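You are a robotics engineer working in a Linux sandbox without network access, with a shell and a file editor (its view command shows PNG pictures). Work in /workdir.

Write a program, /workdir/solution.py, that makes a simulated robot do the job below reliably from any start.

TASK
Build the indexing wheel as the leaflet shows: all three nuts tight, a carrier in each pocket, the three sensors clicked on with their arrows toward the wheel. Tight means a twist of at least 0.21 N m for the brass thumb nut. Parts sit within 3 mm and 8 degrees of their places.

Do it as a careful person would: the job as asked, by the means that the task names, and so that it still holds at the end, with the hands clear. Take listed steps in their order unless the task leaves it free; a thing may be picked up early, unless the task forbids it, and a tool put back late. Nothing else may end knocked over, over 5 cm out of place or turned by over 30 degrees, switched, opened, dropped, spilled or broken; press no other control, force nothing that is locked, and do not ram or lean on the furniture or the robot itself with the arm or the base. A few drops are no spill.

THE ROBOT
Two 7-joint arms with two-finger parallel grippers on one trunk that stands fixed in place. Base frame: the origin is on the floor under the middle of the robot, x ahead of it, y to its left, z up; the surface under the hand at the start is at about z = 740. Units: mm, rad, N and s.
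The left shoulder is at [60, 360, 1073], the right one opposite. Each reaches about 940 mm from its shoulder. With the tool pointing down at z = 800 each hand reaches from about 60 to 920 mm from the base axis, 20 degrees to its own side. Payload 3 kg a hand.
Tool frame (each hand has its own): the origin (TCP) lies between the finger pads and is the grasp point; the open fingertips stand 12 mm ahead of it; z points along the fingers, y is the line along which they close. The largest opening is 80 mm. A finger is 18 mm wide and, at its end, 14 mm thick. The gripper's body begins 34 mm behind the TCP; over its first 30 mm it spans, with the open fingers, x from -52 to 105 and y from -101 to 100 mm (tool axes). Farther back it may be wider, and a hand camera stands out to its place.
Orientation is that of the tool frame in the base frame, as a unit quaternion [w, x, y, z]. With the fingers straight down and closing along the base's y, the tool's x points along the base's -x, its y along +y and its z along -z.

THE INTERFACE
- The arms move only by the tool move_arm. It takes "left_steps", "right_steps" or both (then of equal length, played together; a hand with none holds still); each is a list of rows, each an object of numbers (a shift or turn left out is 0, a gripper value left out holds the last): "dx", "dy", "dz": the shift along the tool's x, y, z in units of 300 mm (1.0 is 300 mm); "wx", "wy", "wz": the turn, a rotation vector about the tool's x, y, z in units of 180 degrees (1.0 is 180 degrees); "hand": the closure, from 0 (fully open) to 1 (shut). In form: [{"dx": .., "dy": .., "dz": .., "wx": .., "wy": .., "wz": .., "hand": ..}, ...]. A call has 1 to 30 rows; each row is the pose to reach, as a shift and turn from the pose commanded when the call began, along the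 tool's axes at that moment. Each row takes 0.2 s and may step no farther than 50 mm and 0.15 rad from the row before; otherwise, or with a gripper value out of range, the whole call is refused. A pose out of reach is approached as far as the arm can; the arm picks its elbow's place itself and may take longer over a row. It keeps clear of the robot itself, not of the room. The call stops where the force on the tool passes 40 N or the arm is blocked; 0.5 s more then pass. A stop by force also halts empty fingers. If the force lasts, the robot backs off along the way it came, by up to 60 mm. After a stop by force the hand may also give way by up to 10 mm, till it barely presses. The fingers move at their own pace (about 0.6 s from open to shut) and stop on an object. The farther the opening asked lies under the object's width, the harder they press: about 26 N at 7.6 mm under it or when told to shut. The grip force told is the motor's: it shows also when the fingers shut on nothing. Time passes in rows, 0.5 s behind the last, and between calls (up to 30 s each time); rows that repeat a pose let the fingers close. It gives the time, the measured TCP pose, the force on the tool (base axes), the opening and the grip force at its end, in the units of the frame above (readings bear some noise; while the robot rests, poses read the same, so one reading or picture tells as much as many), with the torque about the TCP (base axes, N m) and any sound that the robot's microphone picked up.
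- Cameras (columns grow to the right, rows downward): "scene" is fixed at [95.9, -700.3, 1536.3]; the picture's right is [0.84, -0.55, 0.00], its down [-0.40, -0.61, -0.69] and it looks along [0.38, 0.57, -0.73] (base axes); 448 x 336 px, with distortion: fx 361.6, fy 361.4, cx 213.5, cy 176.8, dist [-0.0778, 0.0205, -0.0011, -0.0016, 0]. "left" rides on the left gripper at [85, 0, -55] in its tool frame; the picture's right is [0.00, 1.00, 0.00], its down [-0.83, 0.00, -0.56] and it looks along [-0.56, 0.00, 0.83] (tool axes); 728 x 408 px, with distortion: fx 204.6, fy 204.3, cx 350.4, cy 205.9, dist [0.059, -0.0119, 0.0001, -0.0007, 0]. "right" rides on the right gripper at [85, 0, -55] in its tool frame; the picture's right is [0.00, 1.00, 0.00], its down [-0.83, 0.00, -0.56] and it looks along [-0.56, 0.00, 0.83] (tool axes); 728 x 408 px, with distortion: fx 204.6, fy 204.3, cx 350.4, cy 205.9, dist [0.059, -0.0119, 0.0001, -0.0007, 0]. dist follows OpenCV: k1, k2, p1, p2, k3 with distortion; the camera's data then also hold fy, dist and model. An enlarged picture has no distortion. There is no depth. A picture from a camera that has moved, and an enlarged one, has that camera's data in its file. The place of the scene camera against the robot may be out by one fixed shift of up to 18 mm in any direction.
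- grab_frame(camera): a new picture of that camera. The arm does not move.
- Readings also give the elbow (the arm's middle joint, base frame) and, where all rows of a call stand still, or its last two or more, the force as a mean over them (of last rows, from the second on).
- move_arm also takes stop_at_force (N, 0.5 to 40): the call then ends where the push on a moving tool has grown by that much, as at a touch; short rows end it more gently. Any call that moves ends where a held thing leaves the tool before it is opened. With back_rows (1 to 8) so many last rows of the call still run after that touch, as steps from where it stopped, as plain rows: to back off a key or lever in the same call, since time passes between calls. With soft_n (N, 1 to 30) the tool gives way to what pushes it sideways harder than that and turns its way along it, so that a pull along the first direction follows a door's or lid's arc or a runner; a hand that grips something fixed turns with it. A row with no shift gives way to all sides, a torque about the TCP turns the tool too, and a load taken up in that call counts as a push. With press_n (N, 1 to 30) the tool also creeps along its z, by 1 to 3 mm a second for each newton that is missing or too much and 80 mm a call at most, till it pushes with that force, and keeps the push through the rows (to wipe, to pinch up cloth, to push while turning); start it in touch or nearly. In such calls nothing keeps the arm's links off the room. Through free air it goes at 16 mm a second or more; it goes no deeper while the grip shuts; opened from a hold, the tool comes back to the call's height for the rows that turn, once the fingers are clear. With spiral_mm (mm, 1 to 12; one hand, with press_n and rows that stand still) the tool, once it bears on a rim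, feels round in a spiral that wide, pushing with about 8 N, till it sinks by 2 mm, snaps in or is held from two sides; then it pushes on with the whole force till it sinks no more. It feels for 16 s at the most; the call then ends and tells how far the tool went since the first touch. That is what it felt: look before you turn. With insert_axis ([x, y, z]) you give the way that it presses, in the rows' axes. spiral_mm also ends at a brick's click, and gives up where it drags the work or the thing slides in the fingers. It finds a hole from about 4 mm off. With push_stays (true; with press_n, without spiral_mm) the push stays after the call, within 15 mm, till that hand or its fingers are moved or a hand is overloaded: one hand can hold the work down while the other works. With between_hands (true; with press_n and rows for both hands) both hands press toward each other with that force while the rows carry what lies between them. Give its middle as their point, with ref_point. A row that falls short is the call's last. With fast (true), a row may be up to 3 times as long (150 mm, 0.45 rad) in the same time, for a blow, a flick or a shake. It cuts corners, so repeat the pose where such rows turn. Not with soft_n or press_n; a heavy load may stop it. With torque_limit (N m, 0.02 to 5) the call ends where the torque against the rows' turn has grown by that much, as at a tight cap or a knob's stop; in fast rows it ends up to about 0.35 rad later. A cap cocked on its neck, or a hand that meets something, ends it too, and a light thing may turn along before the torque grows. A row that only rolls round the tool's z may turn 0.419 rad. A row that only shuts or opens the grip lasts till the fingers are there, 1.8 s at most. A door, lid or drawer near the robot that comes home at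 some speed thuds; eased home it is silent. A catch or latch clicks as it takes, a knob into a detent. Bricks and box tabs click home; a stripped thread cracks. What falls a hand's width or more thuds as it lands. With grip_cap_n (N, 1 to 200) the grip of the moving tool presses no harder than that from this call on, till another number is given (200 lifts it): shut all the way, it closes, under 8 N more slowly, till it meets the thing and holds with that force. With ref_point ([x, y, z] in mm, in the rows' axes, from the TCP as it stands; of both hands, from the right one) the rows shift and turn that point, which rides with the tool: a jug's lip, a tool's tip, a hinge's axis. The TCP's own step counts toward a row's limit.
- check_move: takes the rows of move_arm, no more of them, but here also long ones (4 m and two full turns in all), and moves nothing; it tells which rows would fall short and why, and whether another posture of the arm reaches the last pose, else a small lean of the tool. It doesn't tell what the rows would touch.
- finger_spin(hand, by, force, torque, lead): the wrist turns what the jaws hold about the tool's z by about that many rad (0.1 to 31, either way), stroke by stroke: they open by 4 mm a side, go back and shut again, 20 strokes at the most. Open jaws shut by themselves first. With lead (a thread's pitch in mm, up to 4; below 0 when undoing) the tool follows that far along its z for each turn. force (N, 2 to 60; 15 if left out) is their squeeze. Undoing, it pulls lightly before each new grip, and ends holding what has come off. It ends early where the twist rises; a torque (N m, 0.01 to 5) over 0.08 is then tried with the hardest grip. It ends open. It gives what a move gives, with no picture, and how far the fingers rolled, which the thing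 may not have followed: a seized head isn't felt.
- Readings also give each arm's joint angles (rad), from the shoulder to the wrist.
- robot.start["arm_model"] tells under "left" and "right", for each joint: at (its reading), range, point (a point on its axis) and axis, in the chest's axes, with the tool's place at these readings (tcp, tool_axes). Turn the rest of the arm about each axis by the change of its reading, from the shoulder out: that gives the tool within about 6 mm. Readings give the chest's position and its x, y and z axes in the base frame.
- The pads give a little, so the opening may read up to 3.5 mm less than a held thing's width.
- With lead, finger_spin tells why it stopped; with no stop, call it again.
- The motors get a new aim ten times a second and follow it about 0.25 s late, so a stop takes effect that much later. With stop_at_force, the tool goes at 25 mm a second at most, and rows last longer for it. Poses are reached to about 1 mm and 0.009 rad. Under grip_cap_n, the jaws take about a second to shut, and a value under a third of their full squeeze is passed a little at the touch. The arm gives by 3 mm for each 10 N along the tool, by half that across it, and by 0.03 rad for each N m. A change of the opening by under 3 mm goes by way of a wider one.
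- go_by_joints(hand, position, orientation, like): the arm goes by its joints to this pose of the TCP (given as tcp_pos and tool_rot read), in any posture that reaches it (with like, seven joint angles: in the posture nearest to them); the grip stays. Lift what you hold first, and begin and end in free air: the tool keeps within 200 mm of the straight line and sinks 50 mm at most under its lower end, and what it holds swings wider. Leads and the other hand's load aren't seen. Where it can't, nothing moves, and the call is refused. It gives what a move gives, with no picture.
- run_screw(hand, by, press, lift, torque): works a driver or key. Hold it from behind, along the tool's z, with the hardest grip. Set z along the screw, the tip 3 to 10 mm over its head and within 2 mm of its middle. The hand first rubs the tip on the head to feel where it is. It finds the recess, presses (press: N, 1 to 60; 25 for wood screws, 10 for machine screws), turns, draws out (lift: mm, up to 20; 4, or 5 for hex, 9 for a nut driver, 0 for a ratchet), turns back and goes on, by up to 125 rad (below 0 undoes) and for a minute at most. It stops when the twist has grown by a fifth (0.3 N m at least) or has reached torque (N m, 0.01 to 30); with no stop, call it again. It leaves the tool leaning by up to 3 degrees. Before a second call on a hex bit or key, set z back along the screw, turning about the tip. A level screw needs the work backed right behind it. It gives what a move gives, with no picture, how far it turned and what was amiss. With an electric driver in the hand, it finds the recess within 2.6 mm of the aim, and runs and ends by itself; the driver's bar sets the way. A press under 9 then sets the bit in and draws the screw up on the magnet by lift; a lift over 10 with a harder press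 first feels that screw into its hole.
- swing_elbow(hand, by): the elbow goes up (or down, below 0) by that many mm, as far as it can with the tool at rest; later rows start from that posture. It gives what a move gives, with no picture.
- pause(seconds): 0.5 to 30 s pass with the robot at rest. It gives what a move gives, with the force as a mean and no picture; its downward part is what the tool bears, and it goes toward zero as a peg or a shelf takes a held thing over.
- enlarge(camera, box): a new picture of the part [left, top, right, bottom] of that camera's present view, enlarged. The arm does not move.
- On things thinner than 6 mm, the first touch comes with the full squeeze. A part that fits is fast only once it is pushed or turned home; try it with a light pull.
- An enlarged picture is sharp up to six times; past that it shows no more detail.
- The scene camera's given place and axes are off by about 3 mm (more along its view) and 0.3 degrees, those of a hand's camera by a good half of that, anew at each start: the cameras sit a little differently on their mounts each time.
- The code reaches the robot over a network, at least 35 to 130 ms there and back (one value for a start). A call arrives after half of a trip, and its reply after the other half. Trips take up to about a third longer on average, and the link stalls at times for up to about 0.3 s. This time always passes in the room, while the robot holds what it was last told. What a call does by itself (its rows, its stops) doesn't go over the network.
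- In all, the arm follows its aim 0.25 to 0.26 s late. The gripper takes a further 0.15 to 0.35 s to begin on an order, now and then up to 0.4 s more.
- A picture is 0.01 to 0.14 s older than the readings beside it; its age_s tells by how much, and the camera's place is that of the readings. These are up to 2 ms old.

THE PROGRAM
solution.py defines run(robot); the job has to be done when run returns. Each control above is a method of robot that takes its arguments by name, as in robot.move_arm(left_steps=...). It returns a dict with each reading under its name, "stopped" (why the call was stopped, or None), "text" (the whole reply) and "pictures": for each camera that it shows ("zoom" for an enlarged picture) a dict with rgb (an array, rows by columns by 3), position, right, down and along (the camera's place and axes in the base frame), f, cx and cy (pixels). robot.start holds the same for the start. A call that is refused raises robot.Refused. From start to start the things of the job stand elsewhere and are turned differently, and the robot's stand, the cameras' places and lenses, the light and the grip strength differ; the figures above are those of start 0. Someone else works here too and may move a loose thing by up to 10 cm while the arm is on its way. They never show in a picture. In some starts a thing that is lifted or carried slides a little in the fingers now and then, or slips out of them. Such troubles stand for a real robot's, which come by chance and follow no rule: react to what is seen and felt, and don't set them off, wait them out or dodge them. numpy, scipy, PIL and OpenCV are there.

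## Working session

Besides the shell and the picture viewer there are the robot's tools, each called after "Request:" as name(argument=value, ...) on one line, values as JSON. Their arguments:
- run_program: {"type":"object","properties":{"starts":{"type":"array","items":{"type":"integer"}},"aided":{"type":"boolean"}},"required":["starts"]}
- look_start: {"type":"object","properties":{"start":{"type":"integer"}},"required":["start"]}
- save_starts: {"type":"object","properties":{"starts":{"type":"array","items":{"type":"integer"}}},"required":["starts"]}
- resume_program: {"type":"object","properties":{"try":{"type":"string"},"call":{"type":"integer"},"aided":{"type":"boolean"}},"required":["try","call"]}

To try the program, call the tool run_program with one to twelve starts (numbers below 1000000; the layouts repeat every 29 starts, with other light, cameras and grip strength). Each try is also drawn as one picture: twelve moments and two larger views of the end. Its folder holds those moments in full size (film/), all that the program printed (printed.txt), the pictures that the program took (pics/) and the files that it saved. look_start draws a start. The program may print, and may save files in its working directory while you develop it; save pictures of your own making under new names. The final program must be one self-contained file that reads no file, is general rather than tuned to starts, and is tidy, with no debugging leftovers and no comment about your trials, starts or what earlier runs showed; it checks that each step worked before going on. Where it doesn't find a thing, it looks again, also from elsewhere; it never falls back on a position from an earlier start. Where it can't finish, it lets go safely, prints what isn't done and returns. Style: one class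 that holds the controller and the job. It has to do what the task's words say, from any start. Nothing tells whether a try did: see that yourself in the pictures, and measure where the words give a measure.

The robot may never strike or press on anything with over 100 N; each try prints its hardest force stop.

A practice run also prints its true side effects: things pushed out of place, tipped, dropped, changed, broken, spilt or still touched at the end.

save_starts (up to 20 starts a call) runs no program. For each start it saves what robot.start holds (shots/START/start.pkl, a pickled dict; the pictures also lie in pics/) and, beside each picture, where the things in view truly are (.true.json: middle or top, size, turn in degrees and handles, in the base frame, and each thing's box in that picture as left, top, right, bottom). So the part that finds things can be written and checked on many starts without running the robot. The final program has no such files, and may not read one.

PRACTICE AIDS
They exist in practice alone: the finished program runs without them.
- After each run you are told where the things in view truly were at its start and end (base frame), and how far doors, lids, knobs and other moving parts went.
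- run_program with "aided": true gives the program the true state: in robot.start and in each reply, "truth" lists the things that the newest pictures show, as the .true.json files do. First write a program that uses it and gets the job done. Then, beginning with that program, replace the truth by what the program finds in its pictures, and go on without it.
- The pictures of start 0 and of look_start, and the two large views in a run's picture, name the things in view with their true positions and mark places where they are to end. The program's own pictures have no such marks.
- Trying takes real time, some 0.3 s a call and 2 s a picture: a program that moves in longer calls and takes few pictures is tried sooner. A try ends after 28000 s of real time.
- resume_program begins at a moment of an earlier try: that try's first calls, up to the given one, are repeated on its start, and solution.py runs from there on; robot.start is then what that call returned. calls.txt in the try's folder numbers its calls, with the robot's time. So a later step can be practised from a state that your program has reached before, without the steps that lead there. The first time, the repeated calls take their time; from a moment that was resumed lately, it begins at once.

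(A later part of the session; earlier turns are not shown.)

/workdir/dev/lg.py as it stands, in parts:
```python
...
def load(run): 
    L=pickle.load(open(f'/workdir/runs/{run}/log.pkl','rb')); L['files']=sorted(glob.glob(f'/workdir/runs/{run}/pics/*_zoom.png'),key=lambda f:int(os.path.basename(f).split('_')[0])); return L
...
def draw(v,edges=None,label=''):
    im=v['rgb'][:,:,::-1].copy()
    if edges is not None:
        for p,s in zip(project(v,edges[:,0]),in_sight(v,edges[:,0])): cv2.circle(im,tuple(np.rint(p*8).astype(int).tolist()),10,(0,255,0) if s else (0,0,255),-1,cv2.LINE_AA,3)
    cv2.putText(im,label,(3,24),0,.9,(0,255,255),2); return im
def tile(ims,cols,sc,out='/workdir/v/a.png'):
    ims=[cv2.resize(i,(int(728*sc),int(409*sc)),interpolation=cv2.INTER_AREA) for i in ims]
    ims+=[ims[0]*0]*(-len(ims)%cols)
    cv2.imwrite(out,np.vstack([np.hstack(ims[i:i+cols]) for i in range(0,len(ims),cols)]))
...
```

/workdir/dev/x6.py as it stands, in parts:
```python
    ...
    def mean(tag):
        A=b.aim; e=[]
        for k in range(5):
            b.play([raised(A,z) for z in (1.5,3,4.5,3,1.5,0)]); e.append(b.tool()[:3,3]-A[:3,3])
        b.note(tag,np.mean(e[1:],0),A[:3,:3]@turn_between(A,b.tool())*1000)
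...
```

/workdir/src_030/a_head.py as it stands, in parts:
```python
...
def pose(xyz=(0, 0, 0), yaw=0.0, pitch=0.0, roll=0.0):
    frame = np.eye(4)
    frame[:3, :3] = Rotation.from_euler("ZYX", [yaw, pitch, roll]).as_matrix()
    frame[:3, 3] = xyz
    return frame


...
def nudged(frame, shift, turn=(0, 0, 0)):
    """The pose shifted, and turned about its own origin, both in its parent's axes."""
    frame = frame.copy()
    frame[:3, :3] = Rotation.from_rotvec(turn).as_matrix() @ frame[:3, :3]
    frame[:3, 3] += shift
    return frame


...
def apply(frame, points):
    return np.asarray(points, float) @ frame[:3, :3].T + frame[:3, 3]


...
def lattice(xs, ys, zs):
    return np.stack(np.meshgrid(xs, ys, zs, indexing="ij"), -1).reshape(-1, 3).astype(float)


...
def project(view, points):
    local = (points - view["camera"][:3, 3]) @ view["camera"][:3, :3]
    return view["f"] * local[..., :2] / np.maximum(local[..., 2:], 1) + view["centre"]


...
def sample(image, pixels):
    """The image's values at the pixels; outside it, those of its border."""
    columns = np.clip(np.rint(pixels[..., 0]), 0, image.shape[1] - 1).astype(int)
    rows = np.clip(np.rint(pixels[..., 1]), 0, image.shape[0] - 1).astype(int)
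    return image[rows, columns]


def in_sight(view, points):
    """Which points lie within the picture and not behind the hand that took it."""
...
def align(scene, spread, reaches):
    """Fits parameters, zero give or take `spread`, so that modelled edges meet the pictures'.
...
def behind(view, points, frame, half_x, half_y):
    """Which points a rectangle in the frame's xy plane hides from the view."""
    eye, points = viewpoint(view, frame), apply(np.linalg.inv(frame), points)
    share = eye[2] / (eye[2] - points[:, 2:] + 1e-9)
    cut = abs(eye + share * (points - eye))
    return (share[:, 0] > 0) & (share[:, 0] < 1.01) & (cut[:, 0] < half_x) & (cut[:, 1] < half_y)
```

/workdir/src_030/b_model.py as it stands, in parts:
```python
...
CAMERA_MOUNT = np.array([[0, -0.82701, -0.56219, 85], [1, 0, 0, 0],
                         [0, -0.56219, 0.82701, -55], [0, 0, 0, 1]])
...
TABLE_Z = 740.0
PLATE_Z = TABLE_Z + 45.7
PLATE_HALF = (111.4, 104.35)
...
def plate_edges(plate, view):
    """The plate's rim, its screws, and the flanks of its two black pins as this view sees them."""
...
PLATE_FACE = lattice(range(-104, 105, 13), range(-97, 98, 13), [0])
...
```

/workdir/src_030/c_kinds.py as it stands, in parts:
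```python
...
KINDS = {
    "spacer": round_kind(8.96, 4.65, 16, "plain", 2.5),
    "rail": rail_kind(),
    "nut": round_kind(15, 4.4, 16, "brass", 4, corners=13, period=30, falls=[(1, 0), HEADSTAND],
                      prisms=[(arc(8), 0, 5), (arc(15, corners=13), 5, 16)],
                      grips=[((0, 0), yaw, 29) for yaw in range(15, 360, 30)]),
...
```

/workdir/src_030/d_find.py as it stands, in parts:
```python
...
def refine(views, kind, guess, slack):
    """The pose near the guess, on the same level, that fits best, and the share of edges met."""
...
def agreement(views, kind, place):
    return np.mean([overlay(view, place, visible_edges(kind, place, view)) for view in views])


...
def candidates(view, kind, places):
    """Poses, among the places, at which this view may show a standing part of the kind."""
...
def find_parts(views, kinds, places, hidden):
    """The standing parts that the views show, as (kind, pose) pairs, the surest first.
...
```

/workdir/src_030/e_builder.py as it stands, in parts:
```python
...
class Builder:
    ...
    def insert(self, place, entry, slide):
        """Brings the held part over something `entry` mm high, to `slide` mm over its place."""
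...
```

View /workdir/v/a.png

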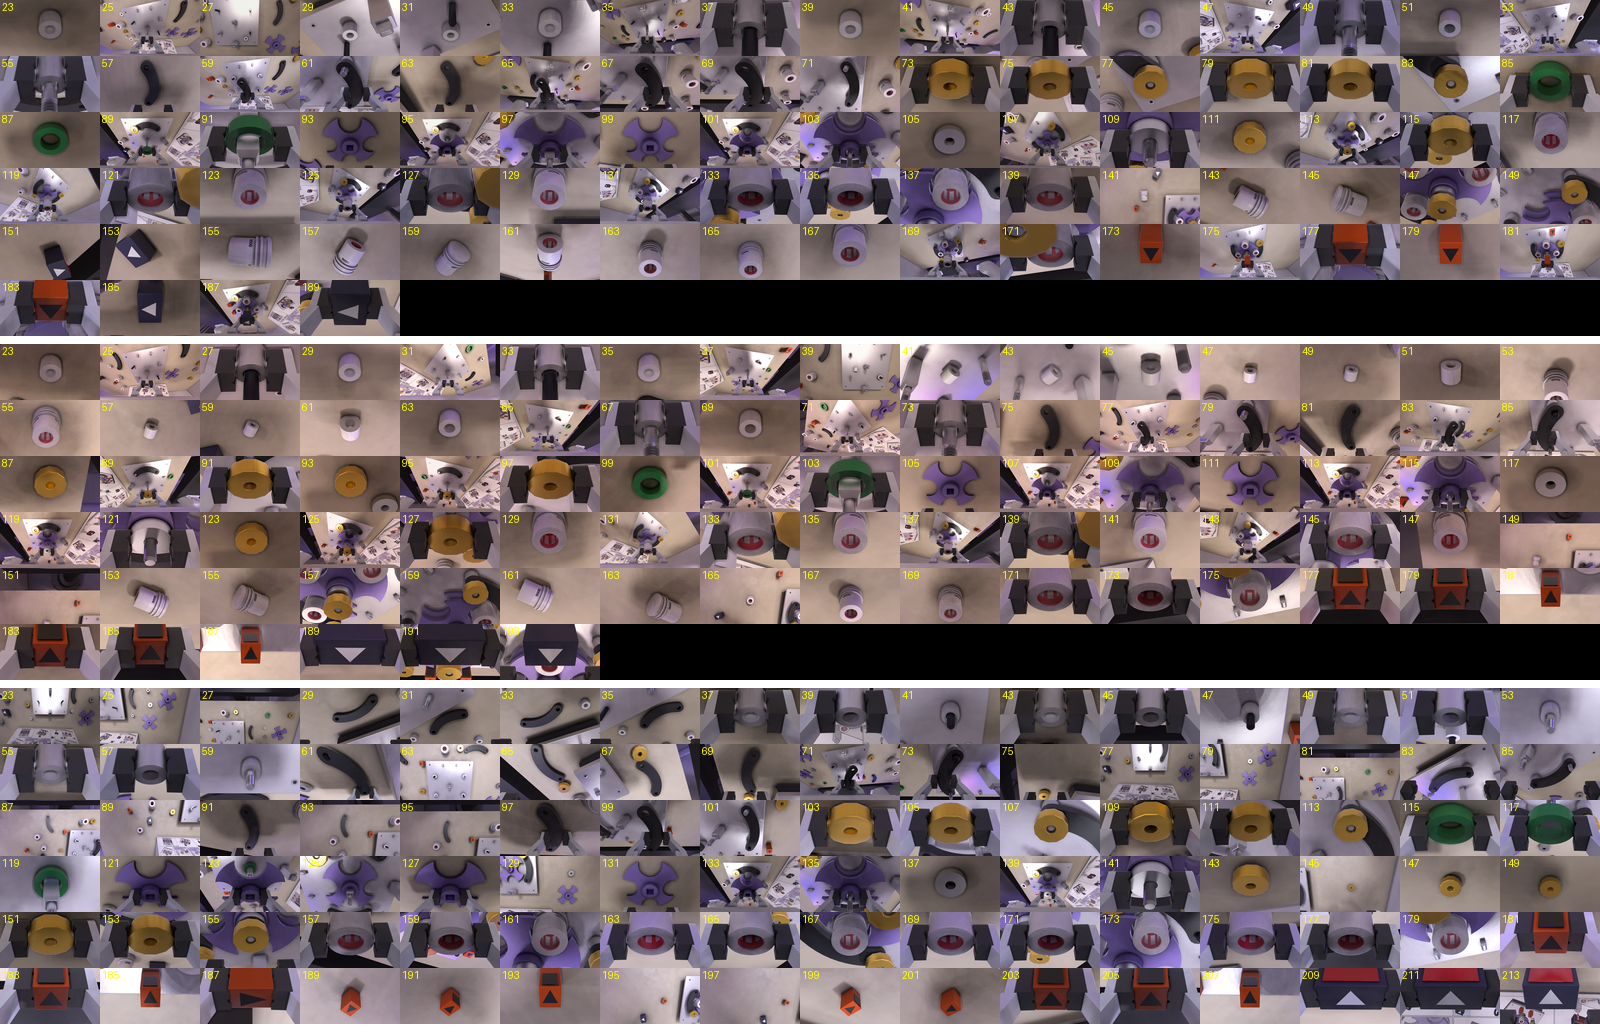

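```bash
cd /workdir && cat > dev/fv.py <<'E'
"""views from a final run's pics"""
import json
from lg import *
def files(run): return sorted(glob.glob(f'/workdir/runs/{run}/pics/*_zoom.png'),key=lambda f:int(os.path.basename(f).split('_')[0]))
def fview(run,i,cast=0,off=(0,0,0),opening=80):
    f=files(run)[i]; j=json.load(open(f[:-3]+'json')); C=np.eye(4); U,_,V=np.linalg.svd(np.c_[j['right'],j['down'],j['along']]); C[:3,:3]=U@V; C[:3,3]=np.add(j['position'],off)
    rgb=cv2.imread(f)[:,:,::-1]
    return dict(camera=C,tool=C@np.linalg.inv(CAMERA_MOUNT),opening=opening,f=j['f'],centre=np.array([j['cx'],j['cy']]),rgb=rgb,log=cv2.GaussianBlur(np.log(rgb+np.float32(25)),(0,0),.7)-np.float32(cast))
def calib(run,idx,plate):
    V=[fview(run,i) for i in idx]
    def sc(x): return [(w,plate_edges(plate,w)) for w in [dict(v,camera=nudged(v['camera'],x)) for v in V]]
    x,s=align(sc,[5,5,5],(20,14,10,7,5,3,2)); V=[fview(run,i,0,x) for i in idx]; face=apply(plate,PLATE_FACE)
    g=np.median(np.vstack([sample(v['log'],project(v,face[in_sight(v,face)])) for v in V]),axis=0); print('off',x,s,g-g.mean())
    return dict(cast=g-g.mean(),off=x)
E
cat > /tmp/t.py <<'E'
import sys; sys.path.insert(0,'/workdir/dev')
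from fv import *
R='030_start1032'; P=pose((450,20,PLATE_Z)); cr=calib(R,range(1,7),P); cl=calib(R,range(12,18),P)
ims=[]
for c,idx in((cr,[7,8,9]),(cl,[18,21,22])):
  for i in idx:
    v=fview(R,i,**c); E=[]
    for x,y,t in((303,-222,-72),(432,171,-87)):
        g=pose((x,y,TABLE_Z),np.radians(t))@pose((7.3,0,0)); face=apply(g,KINDS['rail']['face'])
        if in_sight(v,face).all():
            f,s=refine([v],'rail',g,3); face=apply(f,KINDS['rail']['face']); l=sample(v['log'],project(v,face)); m=np.median(v['log'][::4,::4].reshape(-1,3),axis=0)
            print(i,x,round(s,2),round(agreement([v],'rail',f),2),'light',(l.mean(1)-np.median(v['log'][::4,::4])).mean().round(2),'r',(l[:,0]-l[:,1]).mean().round(2),'b',(l[:,2]-l[:,1]).mean().round(2),'table',m-m[1],'hid',behind(v,face,P,*PLATE_HALF).mean())
    ims.append(draw(v,label=str(i)))
tile(ims,3,.7)
E
python3 /tmp/t.py
```

```text
off [ 1.44 -0.48 -2.96] 0.7664897649734648 [-0.01 -0.05  0.07]
off [-0.56  0.18  1.11] 0.4345468628969791 [-0.   -0.04  0.04]
7 303 0.94 0.81 light -0.66 r -0.01 b 0.03 table [ 0.03  0.   -0.08] hid 0.0
8 303 0.84 0.77 light -0.27 r -0.03 b -0.02 table [ 0.05  0.   -0.07] hid 0.0
21 432 0.71 0.61 light -0.54 r -0.02 b -0.02 table [ 0.03  0.   -0.11] hid 0.0
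22 432 0.89 0.76 light -0.76 r -0.02 b -0.01 table [ 0.04  0.   -0.11] hid 0.0
```

View /workdir/v/a.png

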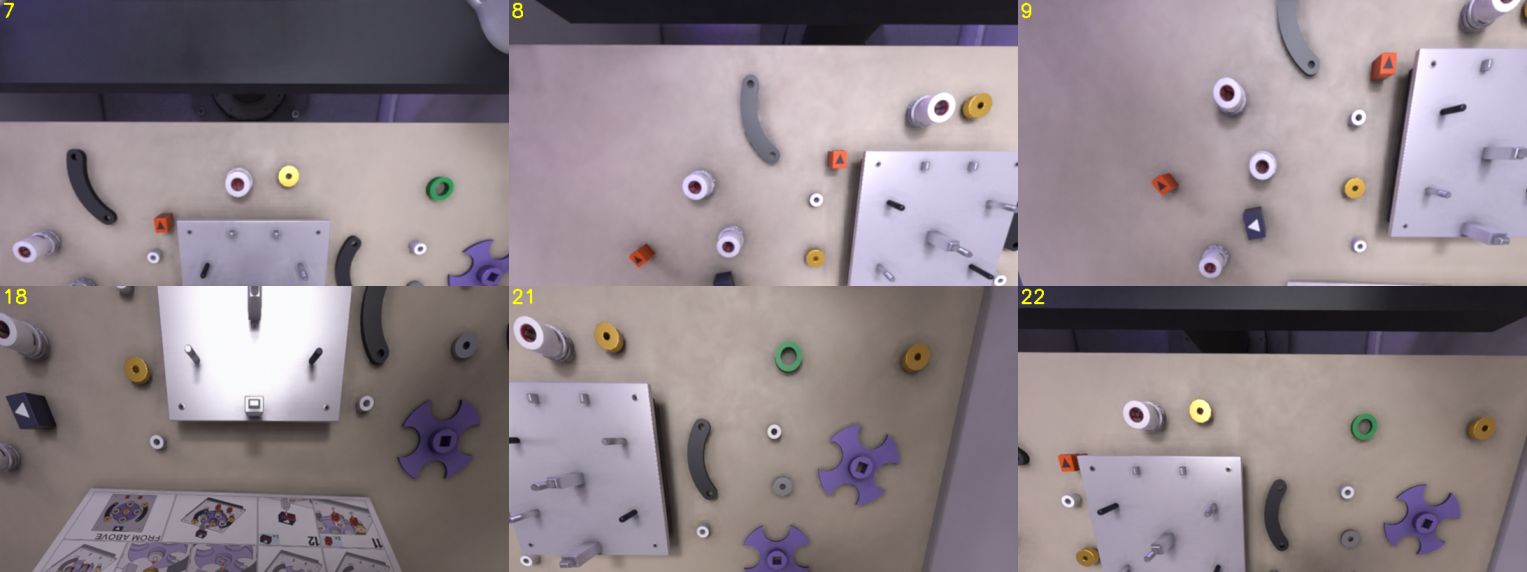

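```bash
cd /workdir && cat > /tmp/t.py <<'E'
import sys; sys.path.insert(0,'/workdir/dev')
from fv import *
R='030_start1032'; P=pose((450,20,PLATE_Z)); cr=calib(R,range(1,7),P); cl=calib(R,range(12,18),P)
V=[fview(R,i,**cr) for i in range(7,12)]+[fview(R,i,**cl) for i in range(18,23)]
places=lattice(450+np.arange(-250,400,1.5),np.arange(-680,550,1.5),[TABLE_Z]); hid=lambda v,p:behind(v,p,P,*PLATE_HALF)
for k,v in enumerate(V):
    for g in candidates(v,'rail',places[~hid(v,places+(0,0,10))]):
        face=apply(g,KINDS['rail']['face']); sh=[w for w in V if (in_sight(w,face)&~hid(w,face)).mean()>.85]
        if sh:
            f,s=refine(sh,'rail',g,3); print(k,f[:2,3],len(sh),round(s,2),round(agreement(sh,'rail',f),2))
print([(k,p[:2,3].round()) for k,p in find_parts(V,['rail'],places,hid)])
for i in (28,32,60,62,64,68,75,76,82,86,91,92,93): v=fview(R,i); print(i,v['tool'][:3,3])
tile([draw(fview(R,i),label=str(i)) for i in (28,32,60,61,62,63,64,68,69,75,76,81,82,86,87,91,92,93,95,96)],5,.43)
E
python3 /tmp/t.py
```

```text
off [ 1.44 -0.48 -2.96] 0.7664897649734648 [-0.01 -0.05  0.07]
off [-0.56  0.18  1.11] 0.4345468628969791 [-0.   -0.04  0.04]
0 [ 303.62 -228.57] 2 0.86 0.77
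0 [428.18 163.58] 3 0.91 0.79
0 [ 317.41 -222.73] 3 0.53 0.38
0 [ 289.28 -231.86] 2 0.52 0.41
0 [412.85 164.27] 4 0.54 0.42
1 [ 303.62 -228.57] 2 0.86 0.77
2 [406.14 -78.13] 2 0.28 0.32
3 [505.11 -79.19] 3 0.25 0.3
3 [489.86 -75.19] 3 0.3 0.29
5 [428.18 163.58] 3 0.91 0.79
7 [428.18 163.58] 3 0.91 0.79
7 [442.81 165.83] 4 0.56 0.46
7 [455.35 123.53] 2 0.29 0.4
7 [480.22 121.87] 2 0.24 0.38
7 [431.85 117.88] 2 0.28 0.37
8 [428.18 163.58] 3 0.91 0.79
8 [442.79 165.82] 4 0.56 0.46
8 [412.9  164.26] 4 0.54 0.42
9 [428.19 163.58] 3 0.91 0.79
9 [449.07 167.65] 4 0.49 0.43
9 [412.9  164.26] 4 0.54 0.42
[('rail', array([428., 164.])), ('rail', array([ 304., -229.]))]
28 [470.82 140.66 884.66]
32 [508.62 145.27 885.6 ]
60 [385.89 173.93 810.51]
62 [ 417.63   94.76 1029.68]
64 [ 428.11  166.84 1029.65]
68 [335.89 146.3  885.79]
75 [279.21 129.37 809.49]
76 [ 327.59  103.32 1029.77]
82 [509.68  63.28 888.09]
86 [ 305.99   17.   1028.92]
91 [ 304.03 -228.79  808.47]
92 [ 304.74 -228.05  754.57]
93 [ 352.16 -220.   1029.91]
```

View /workdir/v/a.png

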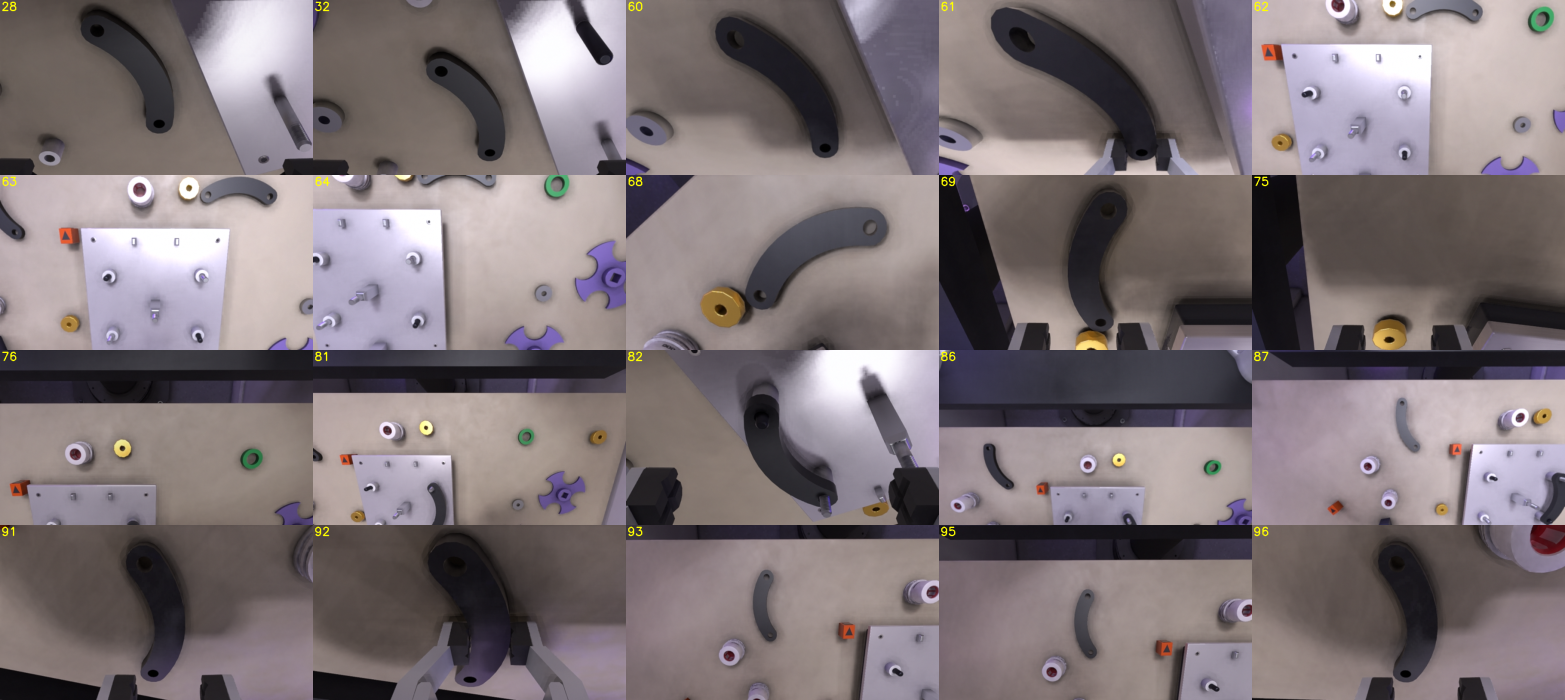

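```bash
cd /workdir && cat >> dev/fv.py <<'E'
def calib2(run,idx,plate):
    V=[fview(run,i) for i in idx]
    def cam(C,x): return nudged(C@nudged(np.eye(4),x[3:6],x[6:9]),x[:3])
    def sc(x): return [(w,plate_edges(nudged(plate,(0,0,0),(0,0,x[9])),w)) for w in [dict(v,camera=cam(v['camera'],x)) for v in V]]
    x,s=align(sc,[5]*3+[3]*3+[.006]*3+[.01],(20,14,10,7,5,3,2,2)); V=[w for w,_ in sc(x)]; face=apply(plate,PLATE_FACE)
    g=np.median(np.vstack([sample(v['log'],project(v,face[in_sight(v,face)])) for v in V]),axis=0); print('off',x,s,g-g.mean())
    def get(i,**k):
        v=fview(run,i,g-g.mean(),x[:3],**k); v['camera']=v['camera']@nudged(np.eye(4),x[3:6],x[6:9]); return v
    return get
E
cat > /tmp/t.py <<'E'
import sys; sys.path.insert(0,'/workdir/dev')
from fv import *
R='030_start1032'; P=pose((450,20,PLATE_Z)); cr=calib2(R,range(1,7),P); cl=calib2(R,range(12,18),P)
V=[cr(i) for i in range(7,12)]+[cl(i) for i in range(18,23)]
hid=lambda v,p:behind(v,p,P,*PLATE_HALF)
for dx,dy in((0,0),(.5,.7),(1,.3),(.7,1.1)):
  places=lattice(450+dx+np.arange(-250,400,1.5),dy+np.arange(-680,550,1.5),[TABLE_Z])
  for k,v in enumerate(V[:3]):
    for g in candidates(v,'rail',places[~hid(v,places+(0,0,10))]):
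        face=apply(g,KINDS['rail']['face']); sh=[w for w in V if (in_sight(w,face)&~hid(w,face)).mean()>.85]
        if sh and g[1,3]<-150:
            f,s=refine(sh,'rail',g,3); print(k,g[:2,3],f[:2,3],len(sh),round(s,2),round(agreement(sh,'rail',f),2))
print([(k,p[:2,3].round().tolist()) for k,p in find_parts(V,KINDS,places,hid)])
E
python3 /tmp/t.py
```

```text
off [ 1.58 -0.61 -0.64  0.21 -0.63  2.57 -0.   -0.    0.   -0.  ] 0.9651515151515152 [-0.02 -0.05  0.07]
off [-0.2   0.54 -0.2  -0.35  2.95  0.04 -0.    0.   -0.    0.  ] 0.9641744548286605 [ 0.   -0.04  0.04]
0 [ 305.  -228.5] [ 304.53 -228.37] 2 0.81 0.77
0 [ 320. -221.] [ 318.39 -222.65] 3 0.53 0.39
0 [ 288.5 -231.5] [ 290.15 -231.68] 2 0.49 0.41
1 [ 305.  -228.5] [ 304.53 -228.37] 2 0.81 0.77
0 [ 305.5 -229.3] [ 304.54 -228.37] 2 0.81 0.77
0 [ 319.  -220.3] [ 318.36 -222.65] 3 0.53 0.38
0 [ 287.5 -230.8] [ 290.1  -231.69] 2 0.49 0.41
1 [ 304.  -229.3] [ 304.53 -228.37] 2 0.82 0.77
0 [ 306.  -228.2] [ 304.54 -228.37] 2 0.81 0.77
0 [ 289.5 -232.7] [ 290.15 -231.68] 2 0.49 0.41
0 [ 321.  -220.7] [ 318.46 -222.62] 3 0.52 0.39
1 [ 304.5 -228.2] [ 304.53 -228.37] 2 0.81 0.77
0 [ 305.7 -228.9] [ 304.54 -228.37] 2 0.82 0.77
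0 [ 320.7 -221.4] [ 318.39 -222.65] 3 0.53 0.39
0 [ 287.7 -230.4] [ 290.1  -231.69] 2 0.49 0.41
1 [ 304.2 -228.9] [ 304.52 -228.37] 2 0.81 0.77
[('spacer', [537.0, 169.0]), ('ring', [300.0, 292.0]), ('wheel', [585.0, 283.0]), ('carrier', [289.0, -1.0]), ('carrier', [609.0, -339.0]), ('carrier', [467.0, -262.0]), ('spacer', [391.0, 275.0]), ('wheel', [438.0, 400.0]), ('carrier', [384.0, -302.0]), ('collar', [468.0, 289.0]), ('nut', [282.0, 69.0]), ('nut', [301.0, 453.0]), ('spacer', [588.0, -114.0]), ('spacer', [406.0, -136.0]), ('rail', [432.0, 164.0]), ('sensor', [349.0, -112.0]), ('nut', [499.0, -131.0]), ('sensor', [492.0, -400.0]), ('rail', [305.0, -228.0]), ('scanner', [549.0, -275.0])]
```

```bash
cd /workdir && ls && cmp solution.py final_030.py && wc solution.py
```

```text
dev
final_030.py
pics
runs
shots
solution.py
src
src_012
src_018
src_022
src_023
src_026
src_028
src_029
src_030
start0
v
 1522  8793 72283 solution.py
```

```bash
cd /workdir && cat src/c_kinds.py
```

```text
HEADSTAND = (2, 0)


def quartered(figure):
    return [apply(pose(yaw=k * np.pi / 2), level(figure, 0))[:, :2] for k in range(4)]


def round_kind(radius, bore, height, tone, fingertips, corners=73, **particulars):
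    rim, hole = arc(radius, corners=corners), arc(bore)
    return dict(dict(
        tone=tone, height=height, fingertips=fingertips, period=0, falls=[(1, 0)],
        edges=np.vstack([outline(radius / 6, (rim, height)), outline(bore / 4, (hole, height))]),
        face=level(arc((radius + bore) / 2, corners=9), height),
        prisms=[(rim, 0, height)],
        grips=[((0, 0), yaw, 2 * radius) for yaw in range(0, 360, 15)]), **particulars)


def sensor_kind(half_x, half_y, figure, tone):
    rim, mark = rectangle(half_x, half_y), outline(1.5, (figure, 32.1))
    return dict(
        tone=tone, height=32, fingertips=16, period=360, mark=mark,
        falls=[(1, 0), (-1, 0), (0, 1), (0, -1), HEADSTAND],
        edges=np.vstack([outline(half_y / 4, (rim, 31.8)), mark]),
        face=strokes(level(rectangle(half_x - 2, half_y - 2), 32), half_y)[:, 0],
        prisms=[(rim, 0, 32)],
        grips=[((0, 0), 90 * k, 2 * (half_y, half_x)[k % 2]) for k in range(4)])


def rail_kind():
    centre = (-RAIL_RADIUS, 0)
    holes = arc(RAIL_RADIUS, centre, -35, 35, 2)
    rim = np.vstack([arc(RAIL_RADIUS + 10.95, centre, -35, 35), arc(10.85, holes[1], 35, 215),
                     arc(RAIL_RADIUS - 11, centre, 35, -35), arc(10.85, holes[0], 145, 325)])
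    spots = zip(arc(RAIL_RADIUS, centre, -33, 33, 7), range(-33, 34, 11))
    return dict(
        tone="dark", height=10, fingertips=3, period=360, falls=[],
        edges=np.vstack([outline(4, (rim, 10))] + [outline(2, (arc(4.68, h), 10)) for h in holes]),
        face=level(arc(RAIL_RADIUS, centre, -27, 27, 9), 10),
        prisms=[(rim, 0, 10)],
        grips=[(spot, angle + yaw, 22) for spot, angle in spots for yaw in (-90, 90)])


def wheel_kind():
    tooth, pocket = arc(58, first=22, last=68), arc(21.35, (48, 0), 282, 78)
    disc = np.vstack(quartered(np.vstack([pocket, tooth])))
    return dict(
        tone="purple", height=17, fingertips=8, period=90, falls=[],
        edges=np.vstack([outline(5, (disc, 5)), outline(1.8, (rectangle(7.3, 7.3), 17))]),
        face=level(np.vstack(quartered(np.array([(22, 22), (34, 34)]))), 5),
        prisms=[(disc, 0, 5), (arc(16), 5, 17)],
        grips=[((0, 0), yaw, 32) for yaw in range(0, 360, 15)])


# Per kind of part: its colour, its height, the height at which the fingertips hold it, the turn in
# degrees after which it looks the same (0 if round), the quarter turns of pitch and roll by which
# it may fall over, the edges and some spots of its top face, the prisms that make it up, and its
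# grips (spot, yaw in degrees, width).
KINDS = {
    "spacer": round_kind(8.96, 4.65, 16, "plain", 2.5),
    "rail": rail_kind(),
    "nut": round_kind(15, 4.4, 16, "brass", 4, corners=13, period=30, falls=[(1, 0), HEADSTAND],
                      prisms=[(arc(8), 0, 5), (arc(15, corners=13), 5, 16)],
                      grips=[((0, 0), yaw, 29) for yaw in range(15, 360, 30)]),
    "ring": round_kind(16.9, 10.4, 10, "green", 2),
    "wheel": wheel_kind(),
    "collar": round_kind(13.95, 4.65, 8, "plain", 1.5),
    "carrier": round_kind(15.9, 8.6, 45.9, "plain", 34.5, falls=[(1.06, 0), HEADSTAND],
                          prisms=[(arc(18.7), 0, 17), (arc(16), 17, 46)]),
    "sensor": sensor_kind(10.7, 8.9, arrow(8.25, -5.35, 6.33), "orange"),
    "scanner": sensor_kind(12.7, 19.9, arrow(9, -6, 9), "dark"),
}
SURFACES = {kind: surface(model["prisms"]) for kind, model in KINDS.items()}
TIPPING_LEANS = (-0.55, 0.9)    # as far as the hand can lean with its fingertips at the table


def fingers_over(spot, height, yaw, lean):
    """The tool's pose over a spot, with the lowest corner of its fingertips at the height."""
    return tool_pose((*spot, height + FINGERTIP * np.cos(lean) + 9 * np.sin(abs(lean))), yaw, lean)


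def top_grips(kind, leans=(0,), off_centre=0):
    """The (tool's pose in the part's frame, width) of each way to grip a standing part."""
    model = KINDS[kind]
    return [(fingers_over(spot, model["fingertips"], np.radians(yaw), lean), width)
            for (spot, yaw, width), lean in itertools.product(model["grips"], leans)
            if np.linalg.norm(spot) < off_centre + 1]


def span(kind, grip):
    """How far apart the fingers have to be to pass the part at this grip."""
    local = apply(np.linalg.inv(grip), SURFACES[kind])
    return 2 * abs(local[abs(local[:, 0]) < 12, 1]).max()


def rested(kind, frame):
    """The part's pose, turned as `frame`, at rest on z = 0 with its middle over the origin."""
    x, y, _ = apply(frame, (0, 0, KINDS[kind]["height"] / 2))
    return nudged(frame, (-x, -y, -apply(frame, SURFACES[kind])[:, 2].min()))


def rests(kind):
    """The ways in which a part may come to rest after a fall."""
    return [rested(kind, pose((0, 0, 0), 0, pitch * np.pi / 2, roll * np.pi / 2))
            for pitch, roll in ((0, 0), *KINDS[kind]["falls"])]


def level_yaws(part):
    """The four level directions along and across a fallen part."""
    x, y, _ = part[:3, abs(part[2, :3]).argmin()]
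    return np.arctan2(y, x) + np.arange(4) * np.pi / 2


def fallen_grips(kind, part, leans):
    """The ways to grip a part that lies on its side or its head, as `top_grips` gives them."""
    part = rested(kind, part)
    height = max(2, apply(part, SURFACES[kind])[:, 2].max() / 2 - 10)
    tools = [fingers_over((0, 0), height, yaw, lean) for yaw in level_yaws(part) for lean in leans]
    grips = [np.linalg.inv(part) @ placed(tool, *(-6 * tool[:2, 2])) for tool in tools]
    return [(grip, span(kind, grip)) for grip in grips if span(kind, grip) + 12 < FULL_OPENING]


def touches(kind, part):
    """The ways to hold the shut fingertips just over a part, as `top_grips` gives them."""
    model, part = KINDS[kind], rested(kind, part)
    top = apply(part, SURFACES[kind])[:, 2].max()
    spots = level(np.unique([spot for spot, _, _ in model["grips"]], axis=0), model["height"] / 2)
    return [(np.linalg.inv(part) @ fingers_over(spot[:2], top + 3, yaw, lean), 0)
            for spot in apply(part, spots)
            for yaw in np.radians(range(0, 360, 10)) for lean in (0, 0.15, 0.3)]


def tipped(kind, part):
    """The poses, a little over z = 0, that a fallen part takes on when it is tipped upward."""
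    turns = [nudged(part, (0, 0, 0), np.ptp(TIPPING_LEANS) * pose(yaw=yaw)[:3, 0])
             for yaw in level_yaws(part)]
    return [raised(rested(kind, turn), height)
            for height in (0, 3, 6) for turn in turns if turn[2, 2] > part[2, 2] + 0.5]
```

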